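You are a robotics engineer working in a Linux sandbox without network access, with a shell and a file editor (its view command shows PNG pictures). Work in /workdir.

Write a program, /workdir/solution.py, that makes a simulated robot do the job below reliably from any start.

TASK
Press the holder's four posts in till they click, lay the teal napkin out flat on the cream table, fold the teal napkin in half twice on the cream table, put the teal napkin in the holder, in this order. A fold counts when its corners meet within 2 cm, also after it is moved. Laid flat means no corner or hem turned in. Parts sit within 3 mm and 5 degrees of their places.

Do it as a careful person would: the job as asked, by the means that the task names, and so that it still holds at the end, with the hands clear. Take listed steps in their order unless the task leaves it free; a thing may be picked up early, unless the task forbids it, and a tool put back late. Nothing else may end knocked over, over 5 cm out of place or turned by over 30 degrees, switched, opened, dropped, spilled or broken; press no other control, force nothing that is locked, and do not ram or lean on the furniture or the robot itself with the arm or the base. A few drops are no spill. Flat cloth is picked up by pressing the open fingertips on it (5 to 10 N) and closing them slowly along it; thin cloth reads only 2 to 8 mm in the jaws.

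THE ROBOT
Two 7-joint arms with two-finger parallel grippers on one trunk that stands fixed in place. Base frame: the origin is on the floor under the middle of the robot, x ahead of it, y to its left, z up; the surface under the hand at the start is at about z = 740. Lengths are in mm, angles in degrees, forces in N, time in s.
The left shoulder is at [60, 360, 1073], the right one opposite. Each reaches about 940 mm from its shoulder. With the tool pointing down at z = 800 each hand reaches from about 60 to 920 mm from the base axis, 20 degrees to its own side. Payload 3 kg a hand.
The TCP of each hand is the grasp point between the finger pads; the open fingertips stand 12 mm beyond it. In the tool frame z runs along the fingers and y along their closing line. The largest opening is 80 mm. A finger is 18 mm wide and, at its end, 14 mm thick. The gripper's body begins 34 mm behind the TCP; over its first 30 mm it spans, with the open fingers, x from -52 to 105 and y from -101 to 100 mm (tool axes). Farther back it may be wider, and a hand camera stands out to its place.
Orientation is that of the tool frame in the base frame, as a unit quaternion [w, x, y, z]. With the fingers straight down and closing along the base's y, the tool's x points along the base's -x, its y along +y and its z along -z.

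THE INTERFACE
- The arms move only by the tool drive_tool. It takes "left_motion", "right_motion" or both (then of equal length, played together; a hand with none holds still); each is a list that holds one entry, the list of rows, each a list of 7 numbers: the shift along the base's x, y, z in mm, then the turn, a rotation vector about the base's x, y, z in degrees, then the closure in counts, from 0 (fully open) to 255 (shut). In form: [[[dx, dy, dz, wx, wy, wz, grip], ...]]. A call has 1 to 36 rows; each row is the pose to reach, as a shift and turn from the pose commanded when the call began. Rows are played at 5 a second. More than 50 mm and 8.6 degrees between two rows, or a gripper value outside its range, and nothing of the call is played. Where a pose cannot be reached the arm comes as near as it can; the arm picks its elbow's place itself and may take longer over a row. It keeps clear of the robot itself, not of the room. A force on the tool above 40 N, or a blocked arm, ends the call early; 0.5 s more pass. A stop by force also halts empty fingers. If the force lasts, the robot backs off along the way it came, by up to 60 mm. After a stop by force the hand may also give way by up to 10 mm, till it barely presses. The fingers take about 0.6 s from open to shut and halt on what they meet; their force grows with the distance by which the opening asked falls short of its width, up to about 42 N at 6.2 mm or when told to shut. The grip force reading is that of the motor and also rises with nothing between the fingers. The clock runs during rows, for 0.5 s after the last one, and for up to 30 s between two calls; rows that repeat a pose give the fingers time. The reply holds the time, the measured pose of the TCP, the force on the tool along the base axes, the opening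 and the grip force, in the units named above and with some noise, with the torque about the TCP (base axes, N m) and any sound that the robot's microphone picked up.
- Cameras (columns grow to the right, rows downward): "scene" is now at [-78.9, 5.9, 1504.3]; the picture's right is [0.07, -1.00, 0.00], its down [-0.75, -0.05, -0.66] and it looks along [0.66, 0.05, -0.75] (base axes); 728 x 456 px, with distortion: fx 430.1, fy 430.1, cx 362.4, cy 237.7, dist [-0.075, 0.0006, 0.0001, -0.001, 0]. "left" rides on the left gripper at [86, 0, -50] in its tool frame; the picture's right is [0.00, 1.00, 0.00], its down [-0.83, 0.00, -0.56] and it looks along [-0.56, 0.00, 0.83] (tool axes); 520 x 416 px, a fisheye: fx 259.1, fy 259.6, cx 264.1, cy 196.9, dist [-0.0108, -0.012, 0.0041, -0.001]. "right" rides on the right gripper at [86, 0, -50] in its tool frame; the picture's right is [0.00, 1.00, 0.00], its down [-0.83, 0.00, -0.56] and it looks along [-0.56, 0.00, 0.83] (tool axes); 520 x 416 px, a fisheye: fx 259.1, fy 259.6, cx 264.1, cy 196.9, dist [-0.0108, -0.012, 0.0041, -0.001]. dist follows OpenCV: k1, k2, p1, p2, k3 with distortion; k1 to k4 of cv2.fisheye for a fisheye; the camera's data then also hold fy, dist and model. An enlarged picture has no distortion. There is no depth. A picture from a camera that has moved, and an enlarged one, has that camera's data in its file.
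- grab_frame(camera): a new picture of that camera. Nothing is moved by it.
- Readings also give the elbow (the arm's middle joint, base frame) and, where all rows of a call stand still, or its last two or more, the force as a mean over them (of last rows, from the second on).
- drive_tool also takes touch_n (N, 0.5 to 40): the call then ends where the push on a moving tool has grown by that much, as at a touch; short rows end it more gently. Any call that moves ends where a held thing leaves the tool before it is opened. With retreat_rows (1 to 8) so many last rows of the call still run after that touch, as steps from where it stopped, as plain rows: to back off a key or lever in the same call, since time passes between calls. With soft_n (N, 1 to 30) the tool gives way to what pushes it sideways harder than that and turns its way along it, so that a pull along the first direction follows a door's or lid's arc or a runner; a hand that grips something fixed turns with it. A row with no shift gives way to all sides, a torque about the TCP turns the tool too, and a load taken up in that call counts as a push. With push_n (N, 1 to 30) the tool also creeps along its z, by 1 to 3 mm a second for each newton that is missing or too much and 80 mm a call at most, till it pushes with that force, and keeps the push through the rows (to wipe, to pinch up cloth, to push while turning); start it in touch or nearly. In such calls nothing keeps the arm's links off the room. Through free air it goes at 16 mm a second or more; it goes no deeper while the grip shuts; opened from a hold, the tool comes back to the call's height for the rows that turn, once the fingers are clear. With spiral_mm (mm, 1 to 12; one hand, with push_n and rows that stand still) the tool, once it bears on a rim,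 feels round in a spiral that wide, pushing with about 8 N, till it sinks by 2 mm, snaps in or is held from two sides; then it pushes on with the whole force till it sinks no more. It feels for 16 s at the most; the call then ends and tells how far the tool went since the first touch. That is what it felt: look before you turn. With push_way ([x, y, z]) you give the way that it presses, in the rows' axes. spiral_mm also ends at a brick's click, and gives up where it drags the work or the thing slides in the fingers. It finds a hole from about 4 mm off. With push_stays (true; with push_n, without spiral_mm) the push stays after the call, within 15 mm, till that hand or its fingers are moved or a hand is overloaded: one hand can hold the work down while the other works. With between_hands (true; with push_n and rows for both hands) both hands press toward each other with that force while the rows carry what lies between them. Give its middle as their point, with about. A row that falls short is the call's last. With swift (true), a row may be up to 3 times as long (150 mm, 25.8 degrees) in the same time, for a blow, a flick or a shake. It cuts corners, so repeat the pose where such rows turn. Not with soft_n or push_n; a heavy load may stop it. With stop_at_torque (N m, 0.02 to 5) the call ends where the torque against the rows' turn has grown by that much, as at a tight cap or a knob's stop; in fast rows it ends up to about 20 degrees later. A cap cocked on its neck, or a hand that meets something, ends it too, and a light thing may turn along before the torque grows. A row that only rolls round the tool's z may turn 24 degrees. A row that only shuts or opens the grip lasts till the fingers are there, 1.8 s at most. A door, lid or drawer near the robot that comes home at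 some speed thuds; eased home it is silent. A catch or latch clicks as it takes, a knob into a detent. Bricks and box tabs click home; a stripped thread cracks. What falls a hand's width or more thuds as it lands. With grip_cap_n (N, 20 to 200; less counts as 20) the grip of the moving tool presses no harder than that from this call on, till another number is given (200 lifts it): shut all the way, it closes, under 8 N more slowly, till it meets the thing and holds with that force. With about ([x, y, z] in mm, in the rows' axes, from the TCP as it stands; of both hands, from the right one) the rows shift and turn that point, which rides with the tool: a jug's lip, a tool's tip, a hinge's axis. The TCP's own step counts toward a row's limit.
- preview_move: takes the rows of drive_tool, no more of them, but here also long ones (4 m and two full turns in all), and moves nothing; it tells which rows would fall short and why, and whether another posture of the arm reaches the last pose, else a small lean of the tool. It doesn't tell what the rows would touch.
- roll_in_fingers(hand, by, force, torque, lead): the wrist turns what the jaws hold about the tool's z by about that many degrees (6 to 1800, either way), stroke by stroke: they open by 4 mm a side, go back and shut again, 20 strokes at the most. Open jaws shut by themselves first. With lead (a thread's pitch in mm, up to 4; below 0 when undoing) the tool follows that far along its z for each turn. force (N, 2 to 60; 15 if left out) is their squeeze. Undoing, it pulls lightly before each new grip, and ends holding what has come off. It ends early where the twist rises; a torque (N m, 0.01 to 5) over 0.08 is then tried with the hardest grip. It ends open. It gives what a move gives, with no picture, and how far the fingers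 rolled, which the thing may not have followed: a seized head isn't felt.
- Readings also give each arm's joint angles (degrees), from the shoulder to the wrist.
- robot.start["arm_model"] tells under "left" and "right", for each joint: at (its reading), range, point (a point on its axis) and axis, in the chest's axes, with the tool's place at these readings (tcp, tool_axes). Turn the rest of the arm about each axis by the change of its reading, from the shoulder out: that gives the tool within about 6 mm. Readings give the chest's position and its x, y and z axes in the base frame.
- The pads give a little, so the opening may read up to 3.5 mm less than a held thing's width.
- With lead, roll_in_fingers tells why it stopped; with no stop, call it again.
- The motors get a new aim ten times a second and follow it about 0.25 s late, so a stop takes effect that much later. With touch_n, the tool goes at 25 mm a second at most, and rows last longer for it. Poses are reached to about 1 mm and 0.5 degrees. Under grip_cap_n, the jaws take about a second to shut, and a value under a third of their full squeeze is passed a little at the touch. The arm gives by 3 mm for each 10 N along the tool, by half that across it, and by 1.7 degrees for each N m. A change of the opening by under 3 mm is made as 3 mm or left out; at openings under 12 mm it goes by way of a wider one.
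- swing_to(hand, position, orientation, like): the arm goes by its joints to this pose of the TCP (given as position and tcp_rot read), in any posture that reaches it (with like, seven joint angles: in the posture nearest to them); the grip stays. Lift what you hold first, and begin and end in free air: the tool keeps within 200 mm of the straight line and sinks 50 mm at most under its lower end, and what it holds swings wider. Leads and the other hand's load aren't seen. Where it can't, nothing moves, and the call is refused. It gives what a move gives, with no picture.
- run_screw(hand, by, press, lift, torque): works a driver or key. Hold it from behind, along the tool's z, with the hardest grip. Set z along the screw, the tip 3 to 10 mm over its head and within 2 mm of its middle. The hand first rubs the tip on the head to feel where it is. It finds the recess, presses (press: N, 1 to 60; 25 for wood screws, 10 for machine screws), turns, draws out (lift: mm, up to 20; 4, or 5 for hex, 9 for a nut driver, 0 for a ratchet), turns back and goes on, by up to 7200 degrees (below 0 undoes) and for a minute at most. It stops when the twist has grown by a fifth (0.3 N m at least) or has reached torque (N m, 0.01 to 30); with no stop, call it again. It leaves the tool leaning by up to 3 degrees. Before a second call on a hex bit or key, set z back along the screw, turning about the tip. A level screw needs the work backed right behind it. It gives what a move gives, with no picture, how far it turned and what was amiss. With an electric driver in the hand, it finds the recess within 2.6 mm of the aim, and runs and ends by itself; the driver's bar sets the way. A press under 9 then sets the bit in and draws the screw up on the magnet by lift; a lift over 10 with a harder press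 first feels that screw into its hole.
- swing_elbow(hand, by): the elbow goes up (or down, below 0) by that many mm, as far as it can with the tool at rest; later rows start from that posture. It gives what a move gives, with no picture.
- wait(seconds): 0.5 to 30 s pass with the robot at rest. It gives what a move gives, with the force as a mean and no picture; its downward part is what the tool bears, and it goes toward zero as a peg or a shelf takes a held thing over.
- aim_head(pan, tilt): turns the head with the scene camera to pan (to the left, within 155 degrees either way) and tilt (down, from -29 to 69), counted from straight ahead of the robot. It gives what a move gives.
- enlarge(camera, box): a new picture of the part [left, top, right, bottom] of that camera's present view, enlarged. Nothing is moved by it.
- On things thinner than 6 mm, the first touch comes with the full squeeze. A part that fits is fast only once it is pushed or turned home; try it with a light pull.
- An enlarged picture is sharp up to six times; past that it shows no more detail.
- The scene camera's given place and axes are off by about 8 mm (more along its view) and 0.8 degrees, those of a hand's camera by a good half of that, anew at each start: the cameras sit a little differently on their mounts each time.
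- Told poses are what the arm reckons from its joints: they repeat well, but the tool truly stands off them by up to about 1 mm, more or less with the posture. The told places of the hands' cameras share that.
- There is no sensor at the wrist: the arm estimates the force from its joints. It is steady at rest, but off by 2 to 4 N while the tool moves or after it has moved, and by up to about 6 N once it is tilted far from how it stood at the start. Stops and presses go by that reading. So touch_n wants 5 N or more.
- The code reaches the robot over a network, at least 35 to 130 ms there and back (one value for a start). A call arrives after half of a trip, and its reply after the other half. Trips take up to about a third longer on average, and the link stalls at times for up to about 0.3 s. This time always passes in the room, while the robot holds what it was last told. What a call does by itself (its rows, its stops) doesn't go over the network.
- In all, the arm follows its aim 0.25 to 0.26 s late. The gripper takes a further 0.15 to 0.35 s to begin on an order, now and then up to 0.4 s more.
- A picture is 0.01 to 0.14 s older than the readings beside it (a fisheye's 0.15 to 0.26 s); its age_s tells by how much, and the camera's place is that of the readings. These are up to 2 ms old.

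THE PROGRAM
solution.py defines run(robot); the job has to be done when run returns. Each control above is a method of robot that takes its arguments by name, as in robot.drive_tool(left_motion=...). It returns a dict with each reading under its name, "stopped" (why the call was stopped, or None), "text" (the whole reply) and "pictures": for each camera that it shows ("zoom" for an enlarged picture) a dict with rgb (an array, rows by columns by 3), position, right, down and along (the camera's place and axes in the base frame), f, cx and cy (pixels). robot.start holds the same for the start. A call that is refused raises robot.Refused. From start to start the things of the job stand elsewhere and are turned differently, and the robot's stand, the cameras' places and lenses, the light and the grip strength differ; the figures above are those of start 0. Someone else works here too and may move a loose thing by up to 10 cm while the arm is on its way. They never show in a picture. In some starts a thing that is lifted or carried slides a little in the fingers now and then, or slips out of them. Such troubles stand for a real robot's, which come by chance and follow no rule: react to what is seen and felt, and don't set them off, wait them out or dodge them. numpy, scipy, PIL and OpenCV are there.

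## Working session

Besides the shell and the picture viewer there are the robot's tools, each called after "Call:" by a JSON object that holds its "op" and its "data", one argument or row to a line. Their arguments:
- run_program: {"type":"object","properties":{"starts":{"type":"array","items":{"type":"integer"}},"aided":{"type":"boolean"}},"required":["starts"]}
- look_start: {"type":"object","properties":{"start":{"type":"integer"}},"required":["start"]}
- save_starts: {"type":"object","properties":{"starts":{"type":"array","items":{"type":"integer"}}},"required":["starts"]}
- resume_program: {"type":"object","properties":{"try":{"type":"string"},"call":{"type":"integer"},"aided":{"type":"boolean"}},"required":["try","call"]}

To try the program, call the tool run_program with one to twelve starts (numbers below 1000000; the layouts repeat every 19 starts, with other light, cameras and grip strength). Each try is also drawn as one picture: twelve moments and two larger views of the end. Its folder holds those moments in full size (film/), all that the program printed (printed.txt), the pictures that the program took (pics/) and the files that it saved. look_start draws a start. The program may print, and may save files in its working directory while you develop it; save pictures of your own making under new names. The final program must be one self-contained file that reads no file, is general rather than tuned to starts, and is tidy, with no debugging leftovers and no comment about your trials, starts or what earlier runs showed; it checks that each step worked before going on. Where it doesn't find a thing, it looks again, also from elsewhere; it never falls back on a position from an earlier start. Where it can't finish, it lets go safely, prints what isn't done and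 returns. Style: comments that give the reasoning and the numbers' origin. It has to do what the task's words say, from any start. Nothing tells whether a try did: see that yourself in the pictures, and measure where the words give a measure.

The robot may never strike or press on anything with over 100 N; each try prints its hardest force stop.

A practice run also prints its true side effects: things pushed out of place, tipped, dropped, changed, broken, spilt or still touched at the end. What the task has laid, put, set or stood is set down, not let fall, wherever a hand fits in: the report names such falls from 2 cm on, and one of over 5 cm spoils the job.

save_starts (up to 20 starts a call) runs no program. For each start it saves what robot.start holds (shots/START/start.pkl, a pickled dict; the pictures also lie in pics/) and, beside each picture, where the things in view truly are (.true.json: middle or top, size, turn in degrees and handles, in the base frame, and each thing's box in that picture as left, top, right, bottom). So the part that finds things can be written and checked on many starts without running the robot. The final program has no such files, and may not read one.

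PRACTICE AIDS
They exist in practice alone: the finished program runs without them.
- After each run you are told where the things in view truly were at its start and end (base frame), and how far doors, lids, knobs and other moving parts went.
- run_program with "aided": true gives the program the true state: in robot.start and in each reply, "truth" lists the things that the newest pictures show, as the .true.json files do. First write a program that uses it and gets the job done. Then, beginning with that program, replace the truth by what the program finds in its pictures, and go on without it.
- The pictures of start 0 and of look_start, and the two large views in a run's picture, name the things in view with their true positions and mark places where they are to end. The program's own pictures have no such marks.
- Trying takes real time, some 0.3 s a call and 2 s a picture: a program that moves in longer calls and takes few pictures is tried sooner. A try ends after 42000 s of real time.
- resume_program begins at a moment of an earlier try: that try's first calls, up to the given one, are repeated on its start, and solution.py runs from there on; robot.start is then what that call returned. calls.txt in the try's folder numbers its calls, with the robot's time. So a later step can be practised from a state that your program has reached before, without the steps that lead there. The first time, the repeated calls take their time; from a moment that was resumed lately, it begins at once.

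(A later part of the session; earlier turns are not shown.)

```bash
cd /workdir; sed -n 175,376p src/a_core.py; grep -n "def seen" -A14 src/b_vision.py; grep -n "def tints" -A22 src/b_vision.py
```

```text
        self.axes = told @ Rotation.from_rotvec(error[:3], degrees=True).as_matrix()
        self.eye = np.asarray(picture["position"], float) + told @ error[3:]
        self.focal = np.array([picture["f"], picture.get("fy", picture["f"])])
        self.middle = np.array([picture["cx"], picture["cy"]])
        self.size = np.array(self.rgb.shape[1::-1])

    def project(self, points):
        """The pixels of points (any shape ending in 3)."""
        c = (np.asarray(points, float) - self.eye) @ self.axes
        k, model = self.picture.get("dist"), self.picture.get("model")
        if model == "fisheye":
            r = np.maximum(np.hypot(c[..., 0], c[..., 1]), 1e-9)
            t = np.arctan2(r, c[..., 2])
            bent = t * (1 + k[0] * t ** 2 + k[1] * t ** 4 + k[2] * t ** 6 + k[3] * t ** 8)
            xy = c[..., :2] * (np.where(t < 1.5, bent, 9.0) / r)[..., None]
        else:
            xy = c[..., :2] / np.maximum(c[..., 2:], 1.0)
            if model == "radial":
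                x, y = np.clip(xy[..., 0], -1.5, 1.5), np.clip(xy[..., 1], -1.5, 1.5)
                r2 = x * x + y * y
                gain = 1 + k[0] * r2 + k[1] * r2 ** 2 + k[4] * r2 ** 3
                xy = np.stack([x * gain + 2 * k[2] * x * y + k[3] * (r2 + 2 * x * x),
                               y * gain + k[2] * (r2 + 2 * y * y) + 2 * k[3] * x * y], -1)
        return xy * self.focal + self.middle

    def rays(self, pixels):
        """Unit directions in the base frame through pixels (n by 2)."""
        xy = (np.asarray(pixels, float).reshape(-1, 1, 2) - self.middle) / self.focal
        k, model = self.picture.get("dist"), self.picture.get("model")
        if model == "fisheye":
            xy = cv2.fisheye.undistortPoints(xy, np.eye(3), np.asarray(k, float))
        elif model == "radial":
            xy = cv2.undistortPoints(xy, np.eye(3), np.asarray(k, float))
        d = np.c_[xy.reshape(-1, 2), np.ones(len(xy))] @ self.axes.T
        return d / np.linalg.norm(d, axis=1, keepdims=True)

    def on_level(self, pixels, z):
        """Where the rays through pixels meet the level plane at height z (n by 2)."""
        d = self.rays(pixels)
        return (self.eye + d * ((z - self.eye[2]) / np.minimum(d[:, 2], -1e-3))[:, None])[:, :2]

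    def sample(self, points, image=None):
        """The picture's values at points (rows by columns by 3); 0 outside the picture."""
        uv = self.project(points).astype(np.float32)
        return cv2.remap(self.rgb if image is None else image, uv[..., 0], uv[..., 1], cv2.INTER_LINEAR)


class Chart:
    """A level map seen from above, with x up and y to the left, `step` mm to a cell."""

    def __init__(self, centre, half, step):
        self.step = step
        self.origin = np.asarray(centre[:2], float) + half
        self.shape = tuple(np.round(np.ones(2) * 2 * half / step).astype(int) + 1)

    def places(self, cells):
        return self.origin - np.asarray(cells, float)[..., ::-1] * self.step

    def cells(self, places):
        """(column, row) of places."""
        return ((self.origin - np.asarray(places, float)[..., :2]) / self.step)[..., ::-1]

    def grid(self, z):
        rows, cols = np.indices(self.shape)
        return np.dstack([self.places(np.dstack([cols, rows])), np.full(self.shape, float(z))])

    def mask(self, polygon):
        out = np.zeros(self.shape, np.uint8)
        cv2.fillPoly(out, [np.round(self.cells(polygon) * 16).astype(np.int32)], 1, shift=4)
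        return out > 0


# ---- The robot's calls ----

class Rig:
    """Keeps the latest readings and turns poses into rows."""

    def __init__(self, robot):
        self.robot = robot
        self.now = dict(robot.start)
        self.opening = {h: self.width(h) if self.width(h) > 16 else 0.0 for h in HANDS}
        self.mount = {c: np.zeros(6) for c in ("scene",) + HANDS}
        self.clicks = 0

    def note(self, reply):
        self.now.update(reply)
        self.clicks += "snap" in str(reply.get("heard"))
        if reply.get("heard"): log("      heard", reply["heard"], self.now["time_s"])  # DEV
        if self.now["left_elbow"][1] > 410: log("      ELBOW", self.now["left_elbow"], self.pose("left"), self.now["left_joint angles"])  # DEV
        if self.now["time_s"] > CAP: raise SystemError("cap")  # DEV
        return reply

    def width(self, hand):
        return self.now[hand + "_width"]

    def force(self, hand):
        return np.array(self.now[hand + "_wrist_force"], float)

    def rot(self, hand):
        w, x, y, z = self.now[hand + "_tcp_rot"]
        return Rotation.from_quat([x, y, z, w]).as_matrix()

    def pose(self, hand):
        rot, p = self.rot(hand), self.now[hand + "_position"]
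        z = rot[:, 2]
        lean = unit(z[:2]) * math.degrees(math.acos(np.clip(-z[2], -1, 1)))
        yaw = angle_of((Pose(p, 0.0, lean).rot @ DOWN).T @ -rot[:, 0])
        middle = bearing(hand, p) + np.mean(ROLL_RANGE[hand])
        return Pose(p, middle + wrap(yaw - middle), lean)

    @staticmethod
    def rows(start, steps):
        """The rows for [(pose, opening), ...] from a start; their turns run on past half a turn."""
        rows, last = [], np.zeros(3)
        for pose, opening in steps:
            turn = Rotation.from_matrix(pose.rot @ start.rot.T).as_rotvec(degrees=True)
            last = min(turn, turn - 360 * unit(turn), key=lambda option: dist(option, last))
            rows.append([*map(float, pose.p - start.p), *map(float, last),
                         int(np.clip(round(255 * (1 - opening / FULL_OPEN)), 0, 255))])
        return rows

    def can_follow(self, way):
        """Whether the robot's own preview finds a list of {hand: pose} within reach and clear of itself."""
        motions = {hand + "_motion": [self.rows(self.pose(hand), [(poses[hand], 0) for poses in way])]
                   for hand in way[0]}
        try:
            text = self.robot.preview_move(**motions)["text"]
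        except self.robot.Refused:
            log("      preview refused")  # DEV
            return False
        if "fall short" in text: log("      preview", text.replace("\n", " | ")[:200])  # DEV
        return "fall short" not in text

    def play(self, steps, **options):
        """Plays {hand: [(pose, opening), ...]}; a stop ends it."""
        starts = {hand: self.pose(hand) for hand in steps}
        for first in range(0, len(next(iter(steps.values()))), MAX_ROWS):
            motions = {}
            for hand in steps:
                part = steps[hand][first:first + MAX_ROWS]
                motions[hand + "_motion"] = [self.rows(starts[hand], part)]
                starts[hand], self.opening[hand] = part[-1]
            reply = self.note(self.robot.drive_tool(**motions, **options))
            if reply["stopped"]:
                log("      stop:", reply["stopped"][:110], {h: self.pose(h) for h in steps})  # DEV
                break
        return reply

    def follow(self, ways, speed=200.0, opening=None, rest=0, **options):
        """Takes the hands through {hand: [poses]} together, starting and ending gently."""
        ways = {h: [self.pose(h)] + list(w) for h, w in ways.items()}
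        legs = len(next(iter(ways.values()))) - 1
        # Each leg's length in rows: five rows a second, at most 45 mm and 7.5 degrees a row.
        spans = [max(max(dist(w[i].p, w[i + 1].p) / min(speed / 5, 45.0),
                         math.hypot(w[i + 1].yaw - w[i].yaw, dist(w[i].lean, w[i + 1].lean)) / 7.0, 1e-3)
                     for w in ways.values()) for i in range(legs)]
        marks = np.r_[0.0, np.cumsum(spans)]
        count = math.ceil(marks[-1]) + (1 if marks[-1] > 1.5 else 0)
        steps = np.ones(count)
        steps[[0, -1]] = 0.5
        times = np.interp(np.cumsum(steps) / steps.sum() * marks[-1], marks, np.arange(legs + 1))
        rows = {}
        for hand, way in ways.items():
            gap = self.opening[hand] if opening is None else opening
            poses = [way[min(int(t), legs - 1)].blend(way[min(int(t), legs - 1) + 1], t - min(int(t), legs - 1))
                     for t in times]
            rows[hand] = [(pose, gap) for pose in poses + poses[-1:] * rest]
        return self.play(rows, **options)

    def go(self, goals, **options):
        return self.follow({h: [pose] for h, pose in goals.items()}, **options)

    def set_jaws(self, hands, opening, rows=1, rest=2, **options):
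        """Takes the jaws to that opening in so many rows, with the hands at rest."""
        return self.play({h: [(self.pose(h), w) for w in [*np.linspace(self.opening[h], opening, rows + 1)[1:]] + [opening] * rest]
                          for h in hands}, **options)

    def swing(self, hand, pose, joints):
        """Goes to a pose by the joints, to the posture nearest to those angles; by rows if that is refused."""
        x, y, z, w = map(float, Rotation.from_matrix(pose.rot).as_quat())
        try:
            self.note(self.robot.swing_to(hand=hand, position=pose.p.tolist(), orientation=[w, x, y, z],
                                          like=[float(angle) for angle in joints]))
        except self.robot.Refused:
            log("      swing refused")  # DEV
            self.go({hand: pose})

    def wait(self, seconds):
        return self.note(self.robot.wait(seconds=seconds))

    def look(self, camera):
        picture = self.note(self.robot.grab_frame(camera=camera))["pictures"][camera]
        return View(picture, self.mount[camera])

    def enlarge(self, view, points):
        """The part of the head's present view that holds these points, enlarged."""
        pixels = view.project(points)
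        box = np.r_[np.maximum(pixels.min(0), 0), np.minimum(pixels.max(0), view.size - 1)]
        reply = self.note(self.robot.enlarge(camera="scene", box=[int(v) for v in box]))
        return View(reply["pictures"]["zoom"], self.mount["scene"])
# DEV<

31:def seen(view, points, margin=4):
32-    """Which points fall into the picture; a hand camera's own fingers and dark rim are left out."""
33-    uv = view.project(points)
34-    inside = np.all((uv > margin) & (uv < view.size - margin), axis=-1)
35-    if view.picture.get("model") == "fisheye":
36-        xy = (uv - view.middle) / view.focal
37-        # The fingertips begin 0.25 rad under the axis; the lens is dark beyond 1.05 rad.
38-        inside &= (xy[..., 1] < 0.24) & (np.linalg.norm(xy, axis=-1) < 1.0)
39-    return inside
40-
41-
42-def cream_of(view, area):
43-    """The table's tints in this camera: it fills most of that area, so the median is its own."""
44-    chart = Chart(np.mean(area, 0), 500.0, 8.0)
45-    grid = chart.grid(TABLE_Z)
20:def tints(view, cream=np.zeros(3), blur=0.7):
21-    """Log red/green, log green/blue and log brightness, each less the table's own value.
22-
23-    Ratios hardly change in shadow, and taking the table as zero removes a camera's
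24-    colour cast. In the first, teal is under -0.3, beech near 0.17, the holder near 0.35.
25-    """
26-    logs = np.log(cv2.GaussianBlur(view.rgb.astype(np.float32), (0, 0), blur) + 4.0)
27-    out = np.dstack([logs[..., 0] - logs[..., 1], logs[..., 1] - logs[..., 2], logs[..., 1]])
28-    return (out - cream).astype(np.float32)
29-
30-
31-def seen(view, points, margin=4):
32-    """Which points fall into the picture; a hand camera's own fingers and dark rim are left out."""
33-    uv = view.project(points)
34-    inside = np.all((uv > margin) & (uv < view.size - margin), axis=-1)
35-    if view.picture.get("model") == "fisheye":
36-        xy = (uv - view.middle) / view.focal
37-        # The fingertips begin 0.25 rad under the axis; the lens is dark beyond 1.05 rad.
38-        inside &= (xy[..., 1] < 0.24) & (np.linalg.norm(xy, axis=-1) < 1.0)
39-    return inside
40-
41-
42-def cream_of(view, area):
```

```bash
cd /workdir; cp -r src bak/c22; cat > solution.py <<'E'
import time
def run(robot):
    robot.wait(seconds=20)
E
```

```text
(no output)
```

Call:
{"op": "run_program", "data": {
  "starts": [122],
  "aided": true
}}

```text
start 122: the program ran to its end; ended at 21 s after 1 calls; force stops 0; side effects: none; picture: runs/159_start122/film.png
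truly, at the start (base frame, mm): napkin holder middle [662.0, -166.0, 749.0], turned -159.0 degrees; beech post middle [471.0, 411.0, 778.0], turned -111.0 degrees; beech post middle [518.0, 393.0, 778.0], turned -111.0 degrees; beech post middle [564.0, 375.0, 778.0], turned -111.0 degrees; beech post middle [611.0, 357.0, 778.0], turned -111.0 degrees; teal napkin middle [540.0, 145.0, 761.0], its own corners [[470.0, 153.0, 741.0], [574.0, 43.0, 742.0], [544.0, 207.0, 798.0], [519.0, 263.0, 742.0]], 16% lying open; cream table top [670.0, 20.0, 740.0], turned -90.0 degrees; holder top [662.0, -166.0, 758.0], turned -159.0 degrees; drilled block middle [541.0, 384.0, 749.0], turned -111.0 degrees
truly, at the end (base frame, mm): napkin holder middle [662.0, -166.0, 749.0], turned -159.0 degrees; beech post middle [471.0, 411.0, 778.0], turned -111.0 degrees; beech post middle [518.0, 393.0, 778.0], turned -111.0 degrees; beech post middle [564.0, 375.0, 778.0], turned -111.0 degrees; beech post middle [611.0, 357.0, 778.0], turned -111.0 degrees; teal napkin middle [540.0, 145.0, 761.0], its own corners [[470.0, 153.0, 741.0], [574.0, 43.0, 742.0], [544.0, 207.0, 798.0], [519.0, 263.0, 742.0]], 16% lying open; cream table top [670.0, 20.0, 740.0], turned -90.0 degrees; holder top [662.0, -166.0, 758.0], turned -159.0 degrees; drilled block middle [541.0, 384.0, 749.0], turned -111.0 degrees
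```

Call:
{"op": "run_program", "data": {
  "starts": [123],
  "aided": true
}}

```text
start 123: the program ran to its end; ended at 21 s after 1 calls; force stops 0; side effects: none; picture: runs/160_start123/film.png
truly, at the start (base frame, mm): napkin holder middle [627.0, -216.0, 749.0], turned -7.0 degrees; beech post middle [588.0, 363.0, 778.0], turned -69.0 degrees; beech post middle [634.0, 382.0, 778.0], turned -69.0 degrees; beech post middle [681.0, 400.0, 778.0], turned -69.0 degrees; beech post middle [727.0, 418.0, 778.0], turned -69.0 degrees; teal napkin middle [584.0, 126.0, 763.0], its own corners [[520.0, 113.0, 741.0], [644.0, 35.0, 742.0], [511.0, 170.0, 769.0], [506.0, 239.0, 741.0]], 17% lying open; cream table top [670.0, 20.0, 740.0], turned -90.0 degrees; holder top [627.0, -216.0, 758.0], turned -7.0 degrees; drilled block middle [658.0, 391.0, 749.0], turned -69.0 degrees
truly, at the end (base frame, mm): napkin holder middle [627.0, -216.0, 749.0], turned -7.0 degrees; beech post middle [588.0, 363.0, 778.0], turned -69.0 degrees; beech post middle [634.0, 382.0, 778.0], turned -69.0 degrees; beech post middle [681.0, 400.0, 778.0], turned -69.0 degrees; beech post middle [727.0, 418.0, 778.0], turned -69.0 degrees; teal napkin middle [584.0, 126.0, 763.0], its own corners [[520.0, 113.0, 741.0], [644.0, 35.0, 742.0], [511.0, 170.0, 769.0], [506.0, 239.0, 741.0]], 17% lying open; cream table top [670.0, 20.0, 740.0], turned -90.0 degrees; holder top [627.0, -216.0, 758.0], turned -7.0 degrees; drilled block middle [658.0, 391.0, 749.0], turned -69.0 degrees
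```

```bash
cd /workdir; ls -la --time-style=full-iso runs/159* runs/160*
```

```text
runs/159_start122:
total 932
drwxr-xr-x   4 agent agent   4096 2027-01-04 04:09:47.675071007 +0000 .
drwxr-xr-x 314 agent agent  12288 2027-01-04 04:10:05.099071742 +0000 ..
-rw-r--r--   1 agent agent     14 1970-01-01 00:00:00.000000000 +0000 calls.txt
drwxr-xr-x   2 agent agent   4096 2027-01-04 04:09:47.667071006 +0000 film
-rw-r--r--   1 agent agent 919512 1970-01-01 00:00:00.000000000 +0000 film.png
drwxr-xr-x   2 agent agent   4096 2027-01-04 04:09:33.094486036 +0000 pics
-rw-r--r--   1 agent agent      0 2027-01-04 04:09:33.063070390 +0000 printed.txt
-rw-r--r--   1 agent agent     55 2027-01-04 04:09:32.805199429 +0000 solution.py

runs/160_start123:
total 908
drwxr-xr-x   4 agent agent   4096 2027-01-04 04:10:20.419072388 +0000 .
drwxr-xr-x 314 agent agent  12288 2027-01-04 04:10:05.099071742 +0000 ..
-rw-r--r--   1 agent agent     14 1970-01-01 00:00:00.000000000 +0000 calls.txt
drwxr-xr-x   2 agent agent   4096 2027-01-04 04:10:20.411072387 +0000 film
-rw-r--r--   1 agent agent 894291 1970-01-01 00:00:00.000000000 +0000 film.png
drwxr-xr-x   2 agent agent   4096 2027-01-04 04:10:05.401980854 +0000 pics
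-rw-r--r--   1 agent agent      0 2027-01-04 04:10:05.369507821 +0000 printed.txt
-rw-r--r--   1 agent agent     55 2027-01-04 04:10:05.104948622 +0000 solution.py
```

```bash
cd /workdir; r=runs/158_start113; ls $r/pics | wc -l; wc -l $r/calls.txt; awk '{print $2}' $r/calls.txt | sort | uniq -c; sed -n 400,425p $r/calls.txt; ls -l --time-style=full-iso $r/pics | sed -n '2p;20p;60p;100p;$p'; df -h /workdir | tail -1; du -sh runs
```

```text
376
845 runs/158_start113/calls.txt
      1 1.7
      2 10.4
      1 1000.8
      1 1002.3
      1 1003.9
      1 1007.2
      1 1009.2
      2 101.4
      1 1010.9
      1 1012.2
      1 1015.6
      1 1017.7
      1 1018.6
      1 102.6
      1 102.7
      1 1021.5
      1 1023.5
      1 1025.6
      1 1027.8
      1 1037.1
      1 1038.4
      1 1040.0
      1 1041.9
      2 1044.3
      1 1044.4
      1 1044.6
      1 1048.1
      2 1048.2
      1 1049.4
      1 1053.0
      1 1054.5
      1 1056.1
      1 1067.2
      1 1068.4
      1 107.0
      1 107.1
      1 1071.3
      1 1074.1
      1 1074.8
      1 1077.2
      1 1079.1
      1 1080.4
      1 1082.5
      1 1095.7
      1 1097.0
      1 1098.6
      1 110.6
      1 1101.3
      1 1104.5
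      1 1104.6
      1 1104.7
      1 1104.8
      2 1108.6
      1 1108.7
      1 1109.9
      1 1113.5
      1 1115.1
      1 1117.1
      1 112.2
      1 1126.9
      1 1128.0
      1 1129.3
      1 113.1
      1 1130.8
      1 1132.4
      1 1136.5
      1 1137.7
      1 114.5
      1 1140.8
      1 1143.4
      1 1144.2
      1 1147.1
      1 1149.1
      1 115.6
      1 1150.7
      1 1152.9
      1 116.6
      1 1161.2
      1 1162.6
      1 1164.1
      1 1166.0
      1 1167.8
      1 1167.9
      1 1168.0
      1 1168.2
      1 117.5
      1 1171.5
      2 1171.6
      1 1172.8
      1 1176.4
      1 1177.9
      1 1179.5
      1 118.9
      1 1184.6
      1 1186.6
      1 1187.9
      1 1189.1
      1 1192.0
      1 1193.5
      1 1194.3
      1 1196.7
      1 1198.6
      1 1199.9
      1 120.2
      1 1202.0
      1 1205.4
      1 1206.7
      1 1208.3
      1 121.2
      1 1211.0
      1 1214.0
      1 1214.1
      1 1214.2
      1 1217.4
      1 1217.5
      1 1218.5
      1 122.2
      1 1221.4
      1 1221.5
      1 1224.8
      2 1224.9
      1 1226.5
      1 1227.2
      1 1229.1
      1 123.1
      1 1231.2
      1 1233.4
      1 1237.3
      1 1238.5
      1 124.5
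      1 1240.0
      1 1240.8
      1 1242.6
      1 1244.2
      1 1245.7
      1 1248.9
      1 125.6
      1 1250.0
      1 1251.6
      1 1254.0
      2 1256.7
      1 1256.9
      1 126.6
      2 1262.5
      1 1263.5
      2 1267.0
      1 1267.2
      1 1267.3
      1 127.5
      2 1270.5
      1 1270.6
      1 1271.9
      1 1275.4
      1 1277.0
      1 1278.5
      1 128.9
      1 1280.1
      1 1281.6
      1 1283.2
      1 1286.1
      1 1287.3
      1 1290.4
      1 1292.9
      1 1293.7
      1 1296.6
      1 1298.9
      1 13.8
      1 13.9
      1 130.0
      1 1300.5
      1 1302.6
      1 1304.2
      1 1305.7
      2 1305.8
      1 1308.8
      1 131.0
      1 131.9
      1 1310.3
      1 1313.3
      1 1314.6
      1 1316.2
      1 1318.2
      1 132.9
      2 1320.1
      1 1320.2
      2 1325.9
      1 1326.9
      1 1330.4
      1 1334.1
      1 1334.2
      2 1337.2
      1 1338.2
      1 134.2
      1 1340.7
      1 1340.8
      1 1344.3
      2 1344.4
      1 1346.0
      1 1346.8
      1 1348.6
      1 135.0
      1 1350.3
      1 1351.8
      1 1356.6
      1 1357.7
      1 1359.3
      1 136.3
      1 1362.0
      1 1364.5
      1 1364.6
      1 1364.7
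      1 1364.8
      2 1368.2
      1 1368.5
      1 137.3
      1 1370.0
      1 1370.8
      1 1372.6
      1 1374.2
      1 1375.7
      1 1379.1
      1 138.2
      1 1380.2
      1 1382.0
      1 1382.7
      1 1384.6
      1 1386.1
      1 1387.7
      1 139.2
      1 1390.8
      1 1392.0
      1 1393.5
      1 1396.0
      2 1398.8
      1 1398.9
      1 140.6
      1 1404.6
      1 141.3
      1 142.1
      1 143.6
      1 146.0
      1 147.5
      1 148.7
      2 151.2
      1 151.5
      2 155.3
      1 156.2
      1 157.2
      1 158.2
      1 160.3
      1 161.9
      1 164.1
      1 166.0
      1 167.6
      1 168.5
      2 17.7
      1 170.7
      1 170.8
      1 174.2
      1 174.3
      1 175.7
      1 175.8
      1 176.7
      1 177.7
      1 178.6
      1 181.0
      1 182.9
      1 184.3
      1 185.4
      1 185.5
      2 189.5
      2 190.7
      1 191.7
      1 193.2
      1 194.2
      1 195.5
      1 196.7
      1 197.6
      1 198.6
      1 20.9
      1 200.1
      1 201.4
      1 202.4
      1 203.8
      1 204.9
      1 205.8
      1 206.8
      1 207.8
      1 209.1
      1 210.5
      1 211.4
      1 212.4
      1 213.3
      1 214.7
      1 215.4
      1 216.2
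      1 217.7
      1 220.4
      1 221.8
      1 223.3
      1 224.6
      1 226.2
      1 226.9
      1 229.3
      1 230.7
      2 234.2
      2 235.7
      1 236.5
      1 237.4
      1 238.4
      1 24.0
      1 24.1
      1 240.8
      1 242.3
      1 243.7
      2 244.9
      1 249.5
      1 249.6
      1 250.7
      1 250.8
      1 251.7
      1 253.4
      1 254.4
      1 255.3
      1 256.7
      1 257.4
      1 258.2
      1 259.7
      1 262.3
      1 263.6
      1 265.2
      1 266.5
      1 268.0
      1 268.8
      1 27.5
      1 27.6
      1 271.1
      1 272.5
      1 273.4
      1 276.2
      1 276.3
      2 279.7
      1 281.3
      1 281.4
      1 282.2
      1 284.6
      1 286.5
      1 287.9
      1 289.0
      2 289.1
      1 292.7
      1 293.6
      1 295.2
      1 296.1
      1 297.1
      1 298.0
      1 299.0
      1 3.8
      1 300.3
      1 302.7
      1 304.3
      1 305.3
      1 307.3
      2 31.2
      1 311.0
      1 311.1
      1 311.9
      1 314.2
      1 316.0
      1 318.1
      1 321.7
      1 323.8
      1 325.2
      1 326.5
      2 331.5
      1 332.7
      1 332.8
      2 337.1
      1 340.7
      1 342.3
      1 343.2
      1 344.2
      1 345.1
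      1 346.1
      1 347.4
      1 348.2
      1 348.9
      1 35.1
      1 35.8
      1 350.5
      1 353.1
      1 354.4
      1 356.2
      1 357.4
      1 359.0
      1 359.8
      1 362.5
      1 363.9
      1 364.8
      2 367.8
      2 371.8
      1 372.7
      1 373.7
      1 374.6
      1 376.7
      1 377.8
      1 378.8
      1 380.7
      1 384.1
      1 386.2
      1 387.8
      1 388.7
      1 39.9
      2 391.4
      1 391.8
      1 392.1
      1 392.2
      1 392.3
      2 396.1
      1 397.3
      1 40.0
      1 400.9
      1 402.5
      1 404.0
      2 41.6
      1 413.0
      1 414.1
      1 417.3
      1 42.5
      1 420.8
      1 426.4
      1 430.7
      1 432.1
      1 433.6
      2 436.7
      1 436.8
      1 436.9
      1 44.9
      2 440.1
      1 441.3
      1 444.9
      1 446.5
      1 448.0
      1 45.9
      1 451.8
      1 452.9
      1 456.3
      1 459.8
      1 46.8
      1 465.6
      1 468.7
      1 470.1
      1 471.6
      2 473.7
      1 473.9
      1 474.0
      3 477.8
      1 479.0
      1 48.5
      1 482.6
      1 484.2
      1 485.8
      1 489.9
      1 49.9
      1 492.1
      1 494.2
      1 495.4
      1 499.5
      2 5.0
      1 5.9
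      1 502.9
      1 503.6
      1 506.8
      1 508.7
      1 51.0
      2 51.1
      1 510.2
      1 512.4
      1 523.5
      1 524.9
      1 526.4
      1 528.6
      1 531.4
      1 531.5
      1 531.6
      1 531.7
      2 535.5
      1 535.6
      1 536.9
      1 540.5
      1 542.0
      1 543.6
      1 546.5
      1 547.7
      1 55.9
      1 551.1
      1 553.4
      1 555.8
      1 557.7
      1 559.0
      1 56.9
      1 561.1
      1 562.7
      1 564.2
      2 564.3
      1 567.3
      1 568.9
      1 572.3
      1 573.7
      1 575.2
      1 577.9
      1 58.4
      1 581.0
      1 581.1
      1 581.2
      2 587.1
      1 588.1
      1 59.4
      1 592.0
      2 595.9
      2 599.4
      1 60.3
      1 600.5
      2 603.4
      2 607.0
      1 607.1
      1 608.6
      1 609.4
      1 61.3
      1 611.2
      1 612.8
      1 614.4
      1 616.5
      1 62.2
      1 621.5
      1 622.6
      1 624.2
      1 627.0
      2 629.6
      1 629.7
      1 629.9
      1 63.6
      1 633.2
      1 633.3
      1 633.4
      1 635.1
      1 635.8
      1 637.7
      1 639.2
      1 640.8
      1 642.3
      1 646.1
      1 647.2
      1 649.0
      1 649.7
      1 651.6
      1 653.2
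      1 654.7
      1 657.9
      1 659.0
      1 66.0
      1 660.6
      1 663.2
      2 666.1
      1 666.2
      1 67.5
      2 671.9
      1 672.9
      2 676.4
      1 676.6
      1 676.7
      1 679.8
      1 679.9
      1 68.5
      1 680.0
      1 681.4
      1 685.0
      1 686.5
      1 688.1
      1 691.0
      2 692.2
      1 692.3
      1 696.0
      1 698.2
      2 699.0
      1 699.1
      1 701.2
      1 702.3
      2 705.9
      1 706.0
      1 708.1
      1 708.2
      1 708.3
      1 71.5
      2 710.2
      1 710.4
      1 711.9
      1 713.6
      3 715.2
      1 718.2
      1 719.8
      1 723.2
      1 724.6
      1 726.1
      2 727.7
      1 727.8
      1 728.7
      1 731.5
      2 734.4
      1 734.5
      1 734.6
      1 734.7
      2 738.8
      1 739.6
      1 74.6
      1 74.7
      1 740.6
      1 742.7
      1 743.6
      1 744.6
      1 745.5
      1 747.3
      1 75.5
      1 752.0
      1 753.8
      1 755.3
      1 756.3
      1 758.1
      1 758.2
      1 76.4
      1 761.3
      1 761.4
      1 762.1
      1 763.1
      1 764.0
      1 765.0
      1 767.1
      1 768.1
      1 769.0
      1 77.4
      1 770.0
      1 771.9
      1 772.9
      1 775.0
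      1 776.6
      1 777.5
      1 779.4
      1 779.5
      1 779.7
      1 779.8
      1 779.9
      1 78.4
      2 785.7
      1 785.8
      1 787.0
      1 790.6
      1 792.2
      1 793.7
      1 795.2
      1 80.7
      1 803.2
      2 804.9
      1 805.0
      1 806.3
      1 806.4
      1 81.7
      1 811.9
      2 817.1
      1 817.2
      1 819.5
      2 819.6
      1 819.7
      1 819.8
      1 819.9
      1 821.6
      2 821.7
      1 829.1
      1 83.6
      2 834.3
      1 834.4
      1 839.3
      2 844.5
      1 844.6
      1 85.6
      3 850.2
      1 855.4
      2 855.5
      1 862.9
      1 864.2
      1 865.8
      1 868.5
      1 872.1
      1 872.2
      1 872.3
      1 872.4
      2 875.6
      1 875.7
      1 876.6
      1 878.5
      2 883.5
      1 883.6
      1 884.9
      1 887.7
      1 89.1
      2 890.3
      2 892.4
      1 892.6
      2 892.7
      1 897.1
      1 898.2
      1 90.1
      1 901.0
      1 902.6
      1 904.1
      1 907.3
      1 908.5
      1 91.0
      1 916.3
      1 918.0
      1 92.0
      1 921.8
      1 923.2
      1 924.7
      1 927.0
      1 927.1
      1 930.6
      1 930.7
      1 931.5
      1 932.4
      1 933.4
      1 934.3
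      1 936.5
      1 938.0
      1 94.1
      1 943.7
      1 946.2
      1 947.8
      1 948.7
      1 95.5
      2 951.4
      1 951.9
      1 952.2
      1 952.3
      1 952.4
      1 955.7
      1 955.8
      1 956.9
      1 96.8
      1 960.6
      1 962.1
      1 970.3
      1 971.4
      1 974.8
      1 978.4
      1 984.1
      1 987.0
      1 988.4
      1 990.0
      2 991.9
      1 992.0
      1 992.2
      1 995.9
      2 996.0
      1 997.2
400 633.3 s grab_frame
401 633.4 s grab_frame
402 635.1 s drive_tool
403 635.8 s drive_tool
404 637.7 s drive_tool
405 639.2 s drive_tool
406 640.8 s drive_tool
407 642.3 s drive_tool
408 646.1 s drive_tool
409 647.2 s drive_tool
410 649.0 s drive_tool
411 649.7 s drive_tool
412 651.6 s drive_tool
413 653.2 s drive_tool
414 654.7 s drive_tool
415 657.9 s drive_tool
416 659.0 s drive_tool
417 660.6 s drive_tool
418 663.2 s swing_to
419 666.1 s swing_to
420 666.1 s grab_frame
421 666.2 s enlarge
422 671.9 s drive_tool
423 671.9 s grab_frame
424 672.9 s drive_tool
425 676.4 s swing_to
-rw-r--r-- 1 agent agent    270 1970-01-01 00:00:00.000000000 +0000 000_left.json
-rw-r--r-- 1 agent agent    274 1970-01-01 00:00:00.000000000 +0000 019_right.json
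-rw-r--r-- 1 agent agent    271 1970-01-01 00:00:00.000000000 +0000 195_left.json
-rw-r--r-- 1 agent agent    271 1970-01-01 00:00:00.000000000 +0000 317_right.json
-rw-r--r-- 1 agent agent 381965 1970-01-01 00:00:00.000000000 +0000 892_zoom.png
/dev/vda        252G  8.7G   73G  11% /
6.8G	runs
```

```bash
cd /workdir; cat /tmp/off.py; python3 - <<'E'
import sys; sys.path.insert(0,'/tmp')
from ld import load
for d in load('158_start109'):
    if d['tag'] in('stack_top_zoom','stack_top'): p=d['picture']; print(d['tag'],{k:v for k,v in p.items() if k!='rgb'},d['mount'].round(2))
E
grep -n "def enlarge\|\.enlarge(\|level_grid\|cloth_in" src/[a-h]_*.py | cut -c1-140
```

```text
import sys,pickle,numpy as np
sys.path.insert(0,'/workdir/src')
from dev import load_mod
m=load_mod()
def room_for(run):
    s=pickle.load(open(f'/workdir/runs/{run}/state.pkl','rb'))
    r=m.Room.__new__(m.Room); r.__dict__.update(s); r.in_block=[]
    class R:
        def pose(self,h): return m.PARK[h]
        def can_follow(self,w): return True
    r.rig=R(); return r
stack_top {'position': array([ 385.7, -209.8,  949.1]), 'right': array([-5.038e-01,  8.638e-01, -2.000e-04]), 'down': array([0.7132, 0.416 , 0.5643]), 'along': array([ 0.4875,  0.2841, -0.8256]), 'f': 259.1, 'cx': 264.1, 'cy': 196.9, 'fy': 259.6, 'dist': array([-0.0108, -0.012 ,  0.0041, -0.001 ]), 'model': 'fisheye', 'age_s': 0.197} [ 0.02  0.16 -0.1  -0.56  0.3   5.26]
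stack_top_zoom {'position': array([ 385.7, -209.8,  949.2]), 'right': array([-5.037e-01,  8.638e-01, -2.000e-04]), 'down': array([0.7132, 0.4159, 0.5643]), 'along': array([ 0.4875,  0.2841, -0.8256]), 'f': 587.0, 'cx': 250.6, 'cy': 453.1, 'age_s': 0.19} [ 0.02  0.16 -0.1  -0.56  0.3   5.26]
src/a_core.py:369:    def enlarge(self, view, points):
src/a_core.py:373:        reply = self.note(self.robot.enlarge(camera="scene", box=[int(v) for v in box]))
src/c_room.py:132:        return self.rig.enlarge(self.look("scene"), [at(p, TABLE_Z) for p in outline])
src/c_room.py:169:        sight("scene", self.rig.enlarge(scene, [at(p, HOLDER_Z) for p in placed(rectangle(400, 400), self.holder)]))
src/e_shape.py:115:def cloth_in(view, cream, grid):
src/e_shape.py:125:def level_grid(origin, ahead, across, rows, columns):
src/e_shape.py:133:    grid = level_grid(place, out, left_of(out), (-70, 70), (-70, 70))
src/e_shape.py:134:    cloth = cloth_in(view, cream, grid)
src/e_shape.py:150:    grid = level_grid(guess, left_of(inward), inward, (-35, 35), (-45, 45))
src/e_shape.py:151:    points = edge_points(cloth_in(view, cream, grid), seen(view, grid), np.arange(0, len(grid), 4))
src/e_shape.py:160:    grid = level_grid(guess, ahead, across, (-reach - 25, reach + 70), (-reach - 25, reach + length))
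src/e_shape.py:161:    cloth, visible = cloth_in(view, cream, grid), seen(view, grid)
src/g_napkin.py:66:                view = self.rig.enlarge(view, [(x, y, level) for x in (low[0], high[0]) for y in (low[1], high[1])])
src/g_napkin.py:369:        return self.take(shifted(poses, shifts), level_grid(rim + across, -line, ahead, (28, 48), (-8, 8)))
```

```bash
cd /workdir/src; PYTHONPATH=/tmp python3 - <<'E'
from ed import F
F('a_core.py').rep('''    def enlarge(self, view, points):
        """The part of the head's present view that holds these points, enlarged."""''','''    def enlarge(self, view, points, camera="scene"):
        """The part of a camera's present view that holds these points, enlarged."""''').rep('''self.robot.enlarge(camera="scene", box''','''self.robot.enlarge(camera=camera, box''').rep('''["zoom"], self.mount["scene"])''','''["zoom"], self.mount[camera])''').save()

F('e_shape.py').between('def cloth_in','def find_tip(view','''def cloth_in(view, cream, grid):
    """Which points of a grid, in steps of 0.5 mm, show the napkin with its pale border."""
    teal = teal_in(view, cream, grid)
    tint, gap = view.sample(grid, tints(view, cream))[..., 0], ndimage.distance_transform_edt(~teal) * 0.5
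    # The border is bluer than the table beside it by 0.06 and more; in a shadow both are redder, but less so than the floor.
    table = ((gap > 12) & (gap < 26) & (abs(tint - 0.06) < 0.12) & seen(view, grid)).astype(np.float32)
    beside = cv2.GaussianBlur(tint * table, (0, 0), 24) / np.maximum(cv2.GaussianBlur(table, (0, 0), 24), 1e-3)
    return ndimage.binary_opening(teal | (tint < beside - 0.04) & (gap < 12) & seen(view, grid), iterations=3)


def level_grid(origin, ahead, across, rows, columns, level=TABLE_Z):
    """Points on a lying cloth, in steps of 0.5 mm over those two ranges."""
    grid = origin + np.arange(*rows, 0.5)[:, None, None] * ahead + np.arange(*columns, 0.5)[:, None] * across
    return np.dstack([grid, np.full(grid.shape[:2], level + 2)])


''').save()
E
grep -n "def find_tip" -B3 e_shape.py | tail -8; cat /tmp/ed.py; cat dev.py | head -20
cat > /tmp/ce.py <<'E'
import sys,glob; sys.path.insert(0,'/tmp')
from ld import load
from off import m
import cv2,numpy as np
from scipy import ndimage
new=m.cloth_in
def old(view,cream,grid):
    teal = m.teal_in(view, cream, grid)
    tint, gap = view.sample(grid, m.tints(view, cream))[..., 0], ndimage.distance_transform_edt(~teal) * 0.5
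    table = ((gap > 14) & (gap < 26) & m.seen(view, grid)).astype(np.float32)
    beside = cv2.GaussianBlur(tint * table, (0, 0), 24) / np.maximum(cv2.GaussianBlur(table, (0, 0), 24), 1e-3)
    return ndimage.binary_opening(teal | (tint < beside - 0.04) & (gap < 12) & m.seen(view, grid), iterations=3)
out=[]
for r in sorted(glob.glob('/workdir/runs/15[78]_*')):
    r=r.split('/')[-1]; D=load(r)
    for i,d in enumerate(D[:-5]):
        if d['tag']=='hover' and D[i+2]['tag']=='held' and D[i+4]['tag']=='hang':
            v=m.View(d['picture'],d['mount']); C=np.array(d['truth']['own_corners'])[:,:2]; N=C[np.argsort(C[:,0])[:2]]; N=N[np.argsort(-N[:,1]*m.SIDE[d['camera']])]
            al=m.unit(N[1]-N[0]); inw=m.left_of(al)*np.sign(m.left_of(al)[0]); e=[]
            for f in (old,new):
                m.cloth_in=f; c=m.find_corner(v,d['cream'],N[0],inw,al,26.); e.append(None if c is None else ((c[0]-N[0])@np.array([inw,al]).T).round().astype(int).tolist())
            if e[0]!=e[1] or e[1] is None or max(map(abs,e[1]))>3:
                print(r,i,d['camera'],round(N[0][0]-d['table'][0]+345),e)
                g=m.level_grid(N[0],inw,al,(-35,60),(-35,110)); im=v.sample(g)[...,::-1].copy(); c=new(v,d['cream'],g); im[c&~ndimage.binary_erosion(c)]=(0,0,255); cv2.circle(im,(70,70),2,(255,0,0),-1); cv2.putText(im,f"{r[9:]} {i}",(100,180),0,.5,(0,0,255),1); out.append(im)
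while len(out)%5: out.append(out[0]*0)
cv2.imwrite('/workdir/v/a.png',np.vstack([np.hstack(out[k:k+5]) for k in range(0,len(out),5)]))
E
python3 /tmp/ce.py
```

```text
50-            self.fill = self.area / np.prod(sides)
51-
52:    def find_tips(self):
--
128-    return np.dstack([grid, np.full(grid.shape[:2], level + 2)])
129-
130-
131:def find_tip(view, cream, place, out):
class F:
    def __init__(s,p): s.p='/workdir/src/'+p; s.s=open(s.p).read()
    def rep(s,a,b):
        assert s.s.count(a)==1,(s.s.count(a),a); s.s=s.s.replace(a,b); return s
    def between(s,a,b,new):
        i=s.s.index(a); j=s.s.index(b,i) if b else len(s.s); s.s=s.s[:i]+new+s.s[j:]; return s
    def save(s): open(s.p,'w').write(s.s)
import sys,glob,json,pickle,os
sys.path.insert(0,'/workdir/src')
import numpy as np, cv2
def load_mod():
    import types
    m=types.ModuleType('sol')
    src='\n'.join(open(p).read() for p in sorted(glob.glob('/workdir/src/[a-y]_*.py')))
    open('/tmp/sol_dev.py','w').write(src)
    exec(compile(src,'/tmp/sol_dev.py','exec'),m.__dict__); m.log=lambda *a: (print(*a) if os.environ.get('V') else None)
    return m
def pic(path):
    path=path[:-4] if path.endswith('.png') else path
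    p=json.load(open(path+'.json'))
    for k in ('position','right','down','along','dist'):
        if k in p: p[k]=np.array(p[k],float)
    p['rgb']=cv2.imread(path+'.png')[...,::-1].copy(); return p
def sheet(ims,cols,W=None,name='a'):
    out=[]
    for im in ims:
        im=np.asarray(im)
157_start101 55 right 45 [[-2, -7], [-2, -7]]
157_start97 43 right 194 [[4, 0], [4, 0]]
158_start112 26 left 12 [[-10, 0], [1, -2]]
158_start112 27 right 3 [[-8, -8], [-7, -7]]
158_start113 25 right -2 [[-7, 3], [-7, 5]]
158_start114 28 right 26 [[5, -4], [5, -4]]
158_start118 42 left 95 [[-1, 4], [-1, 4]]
```

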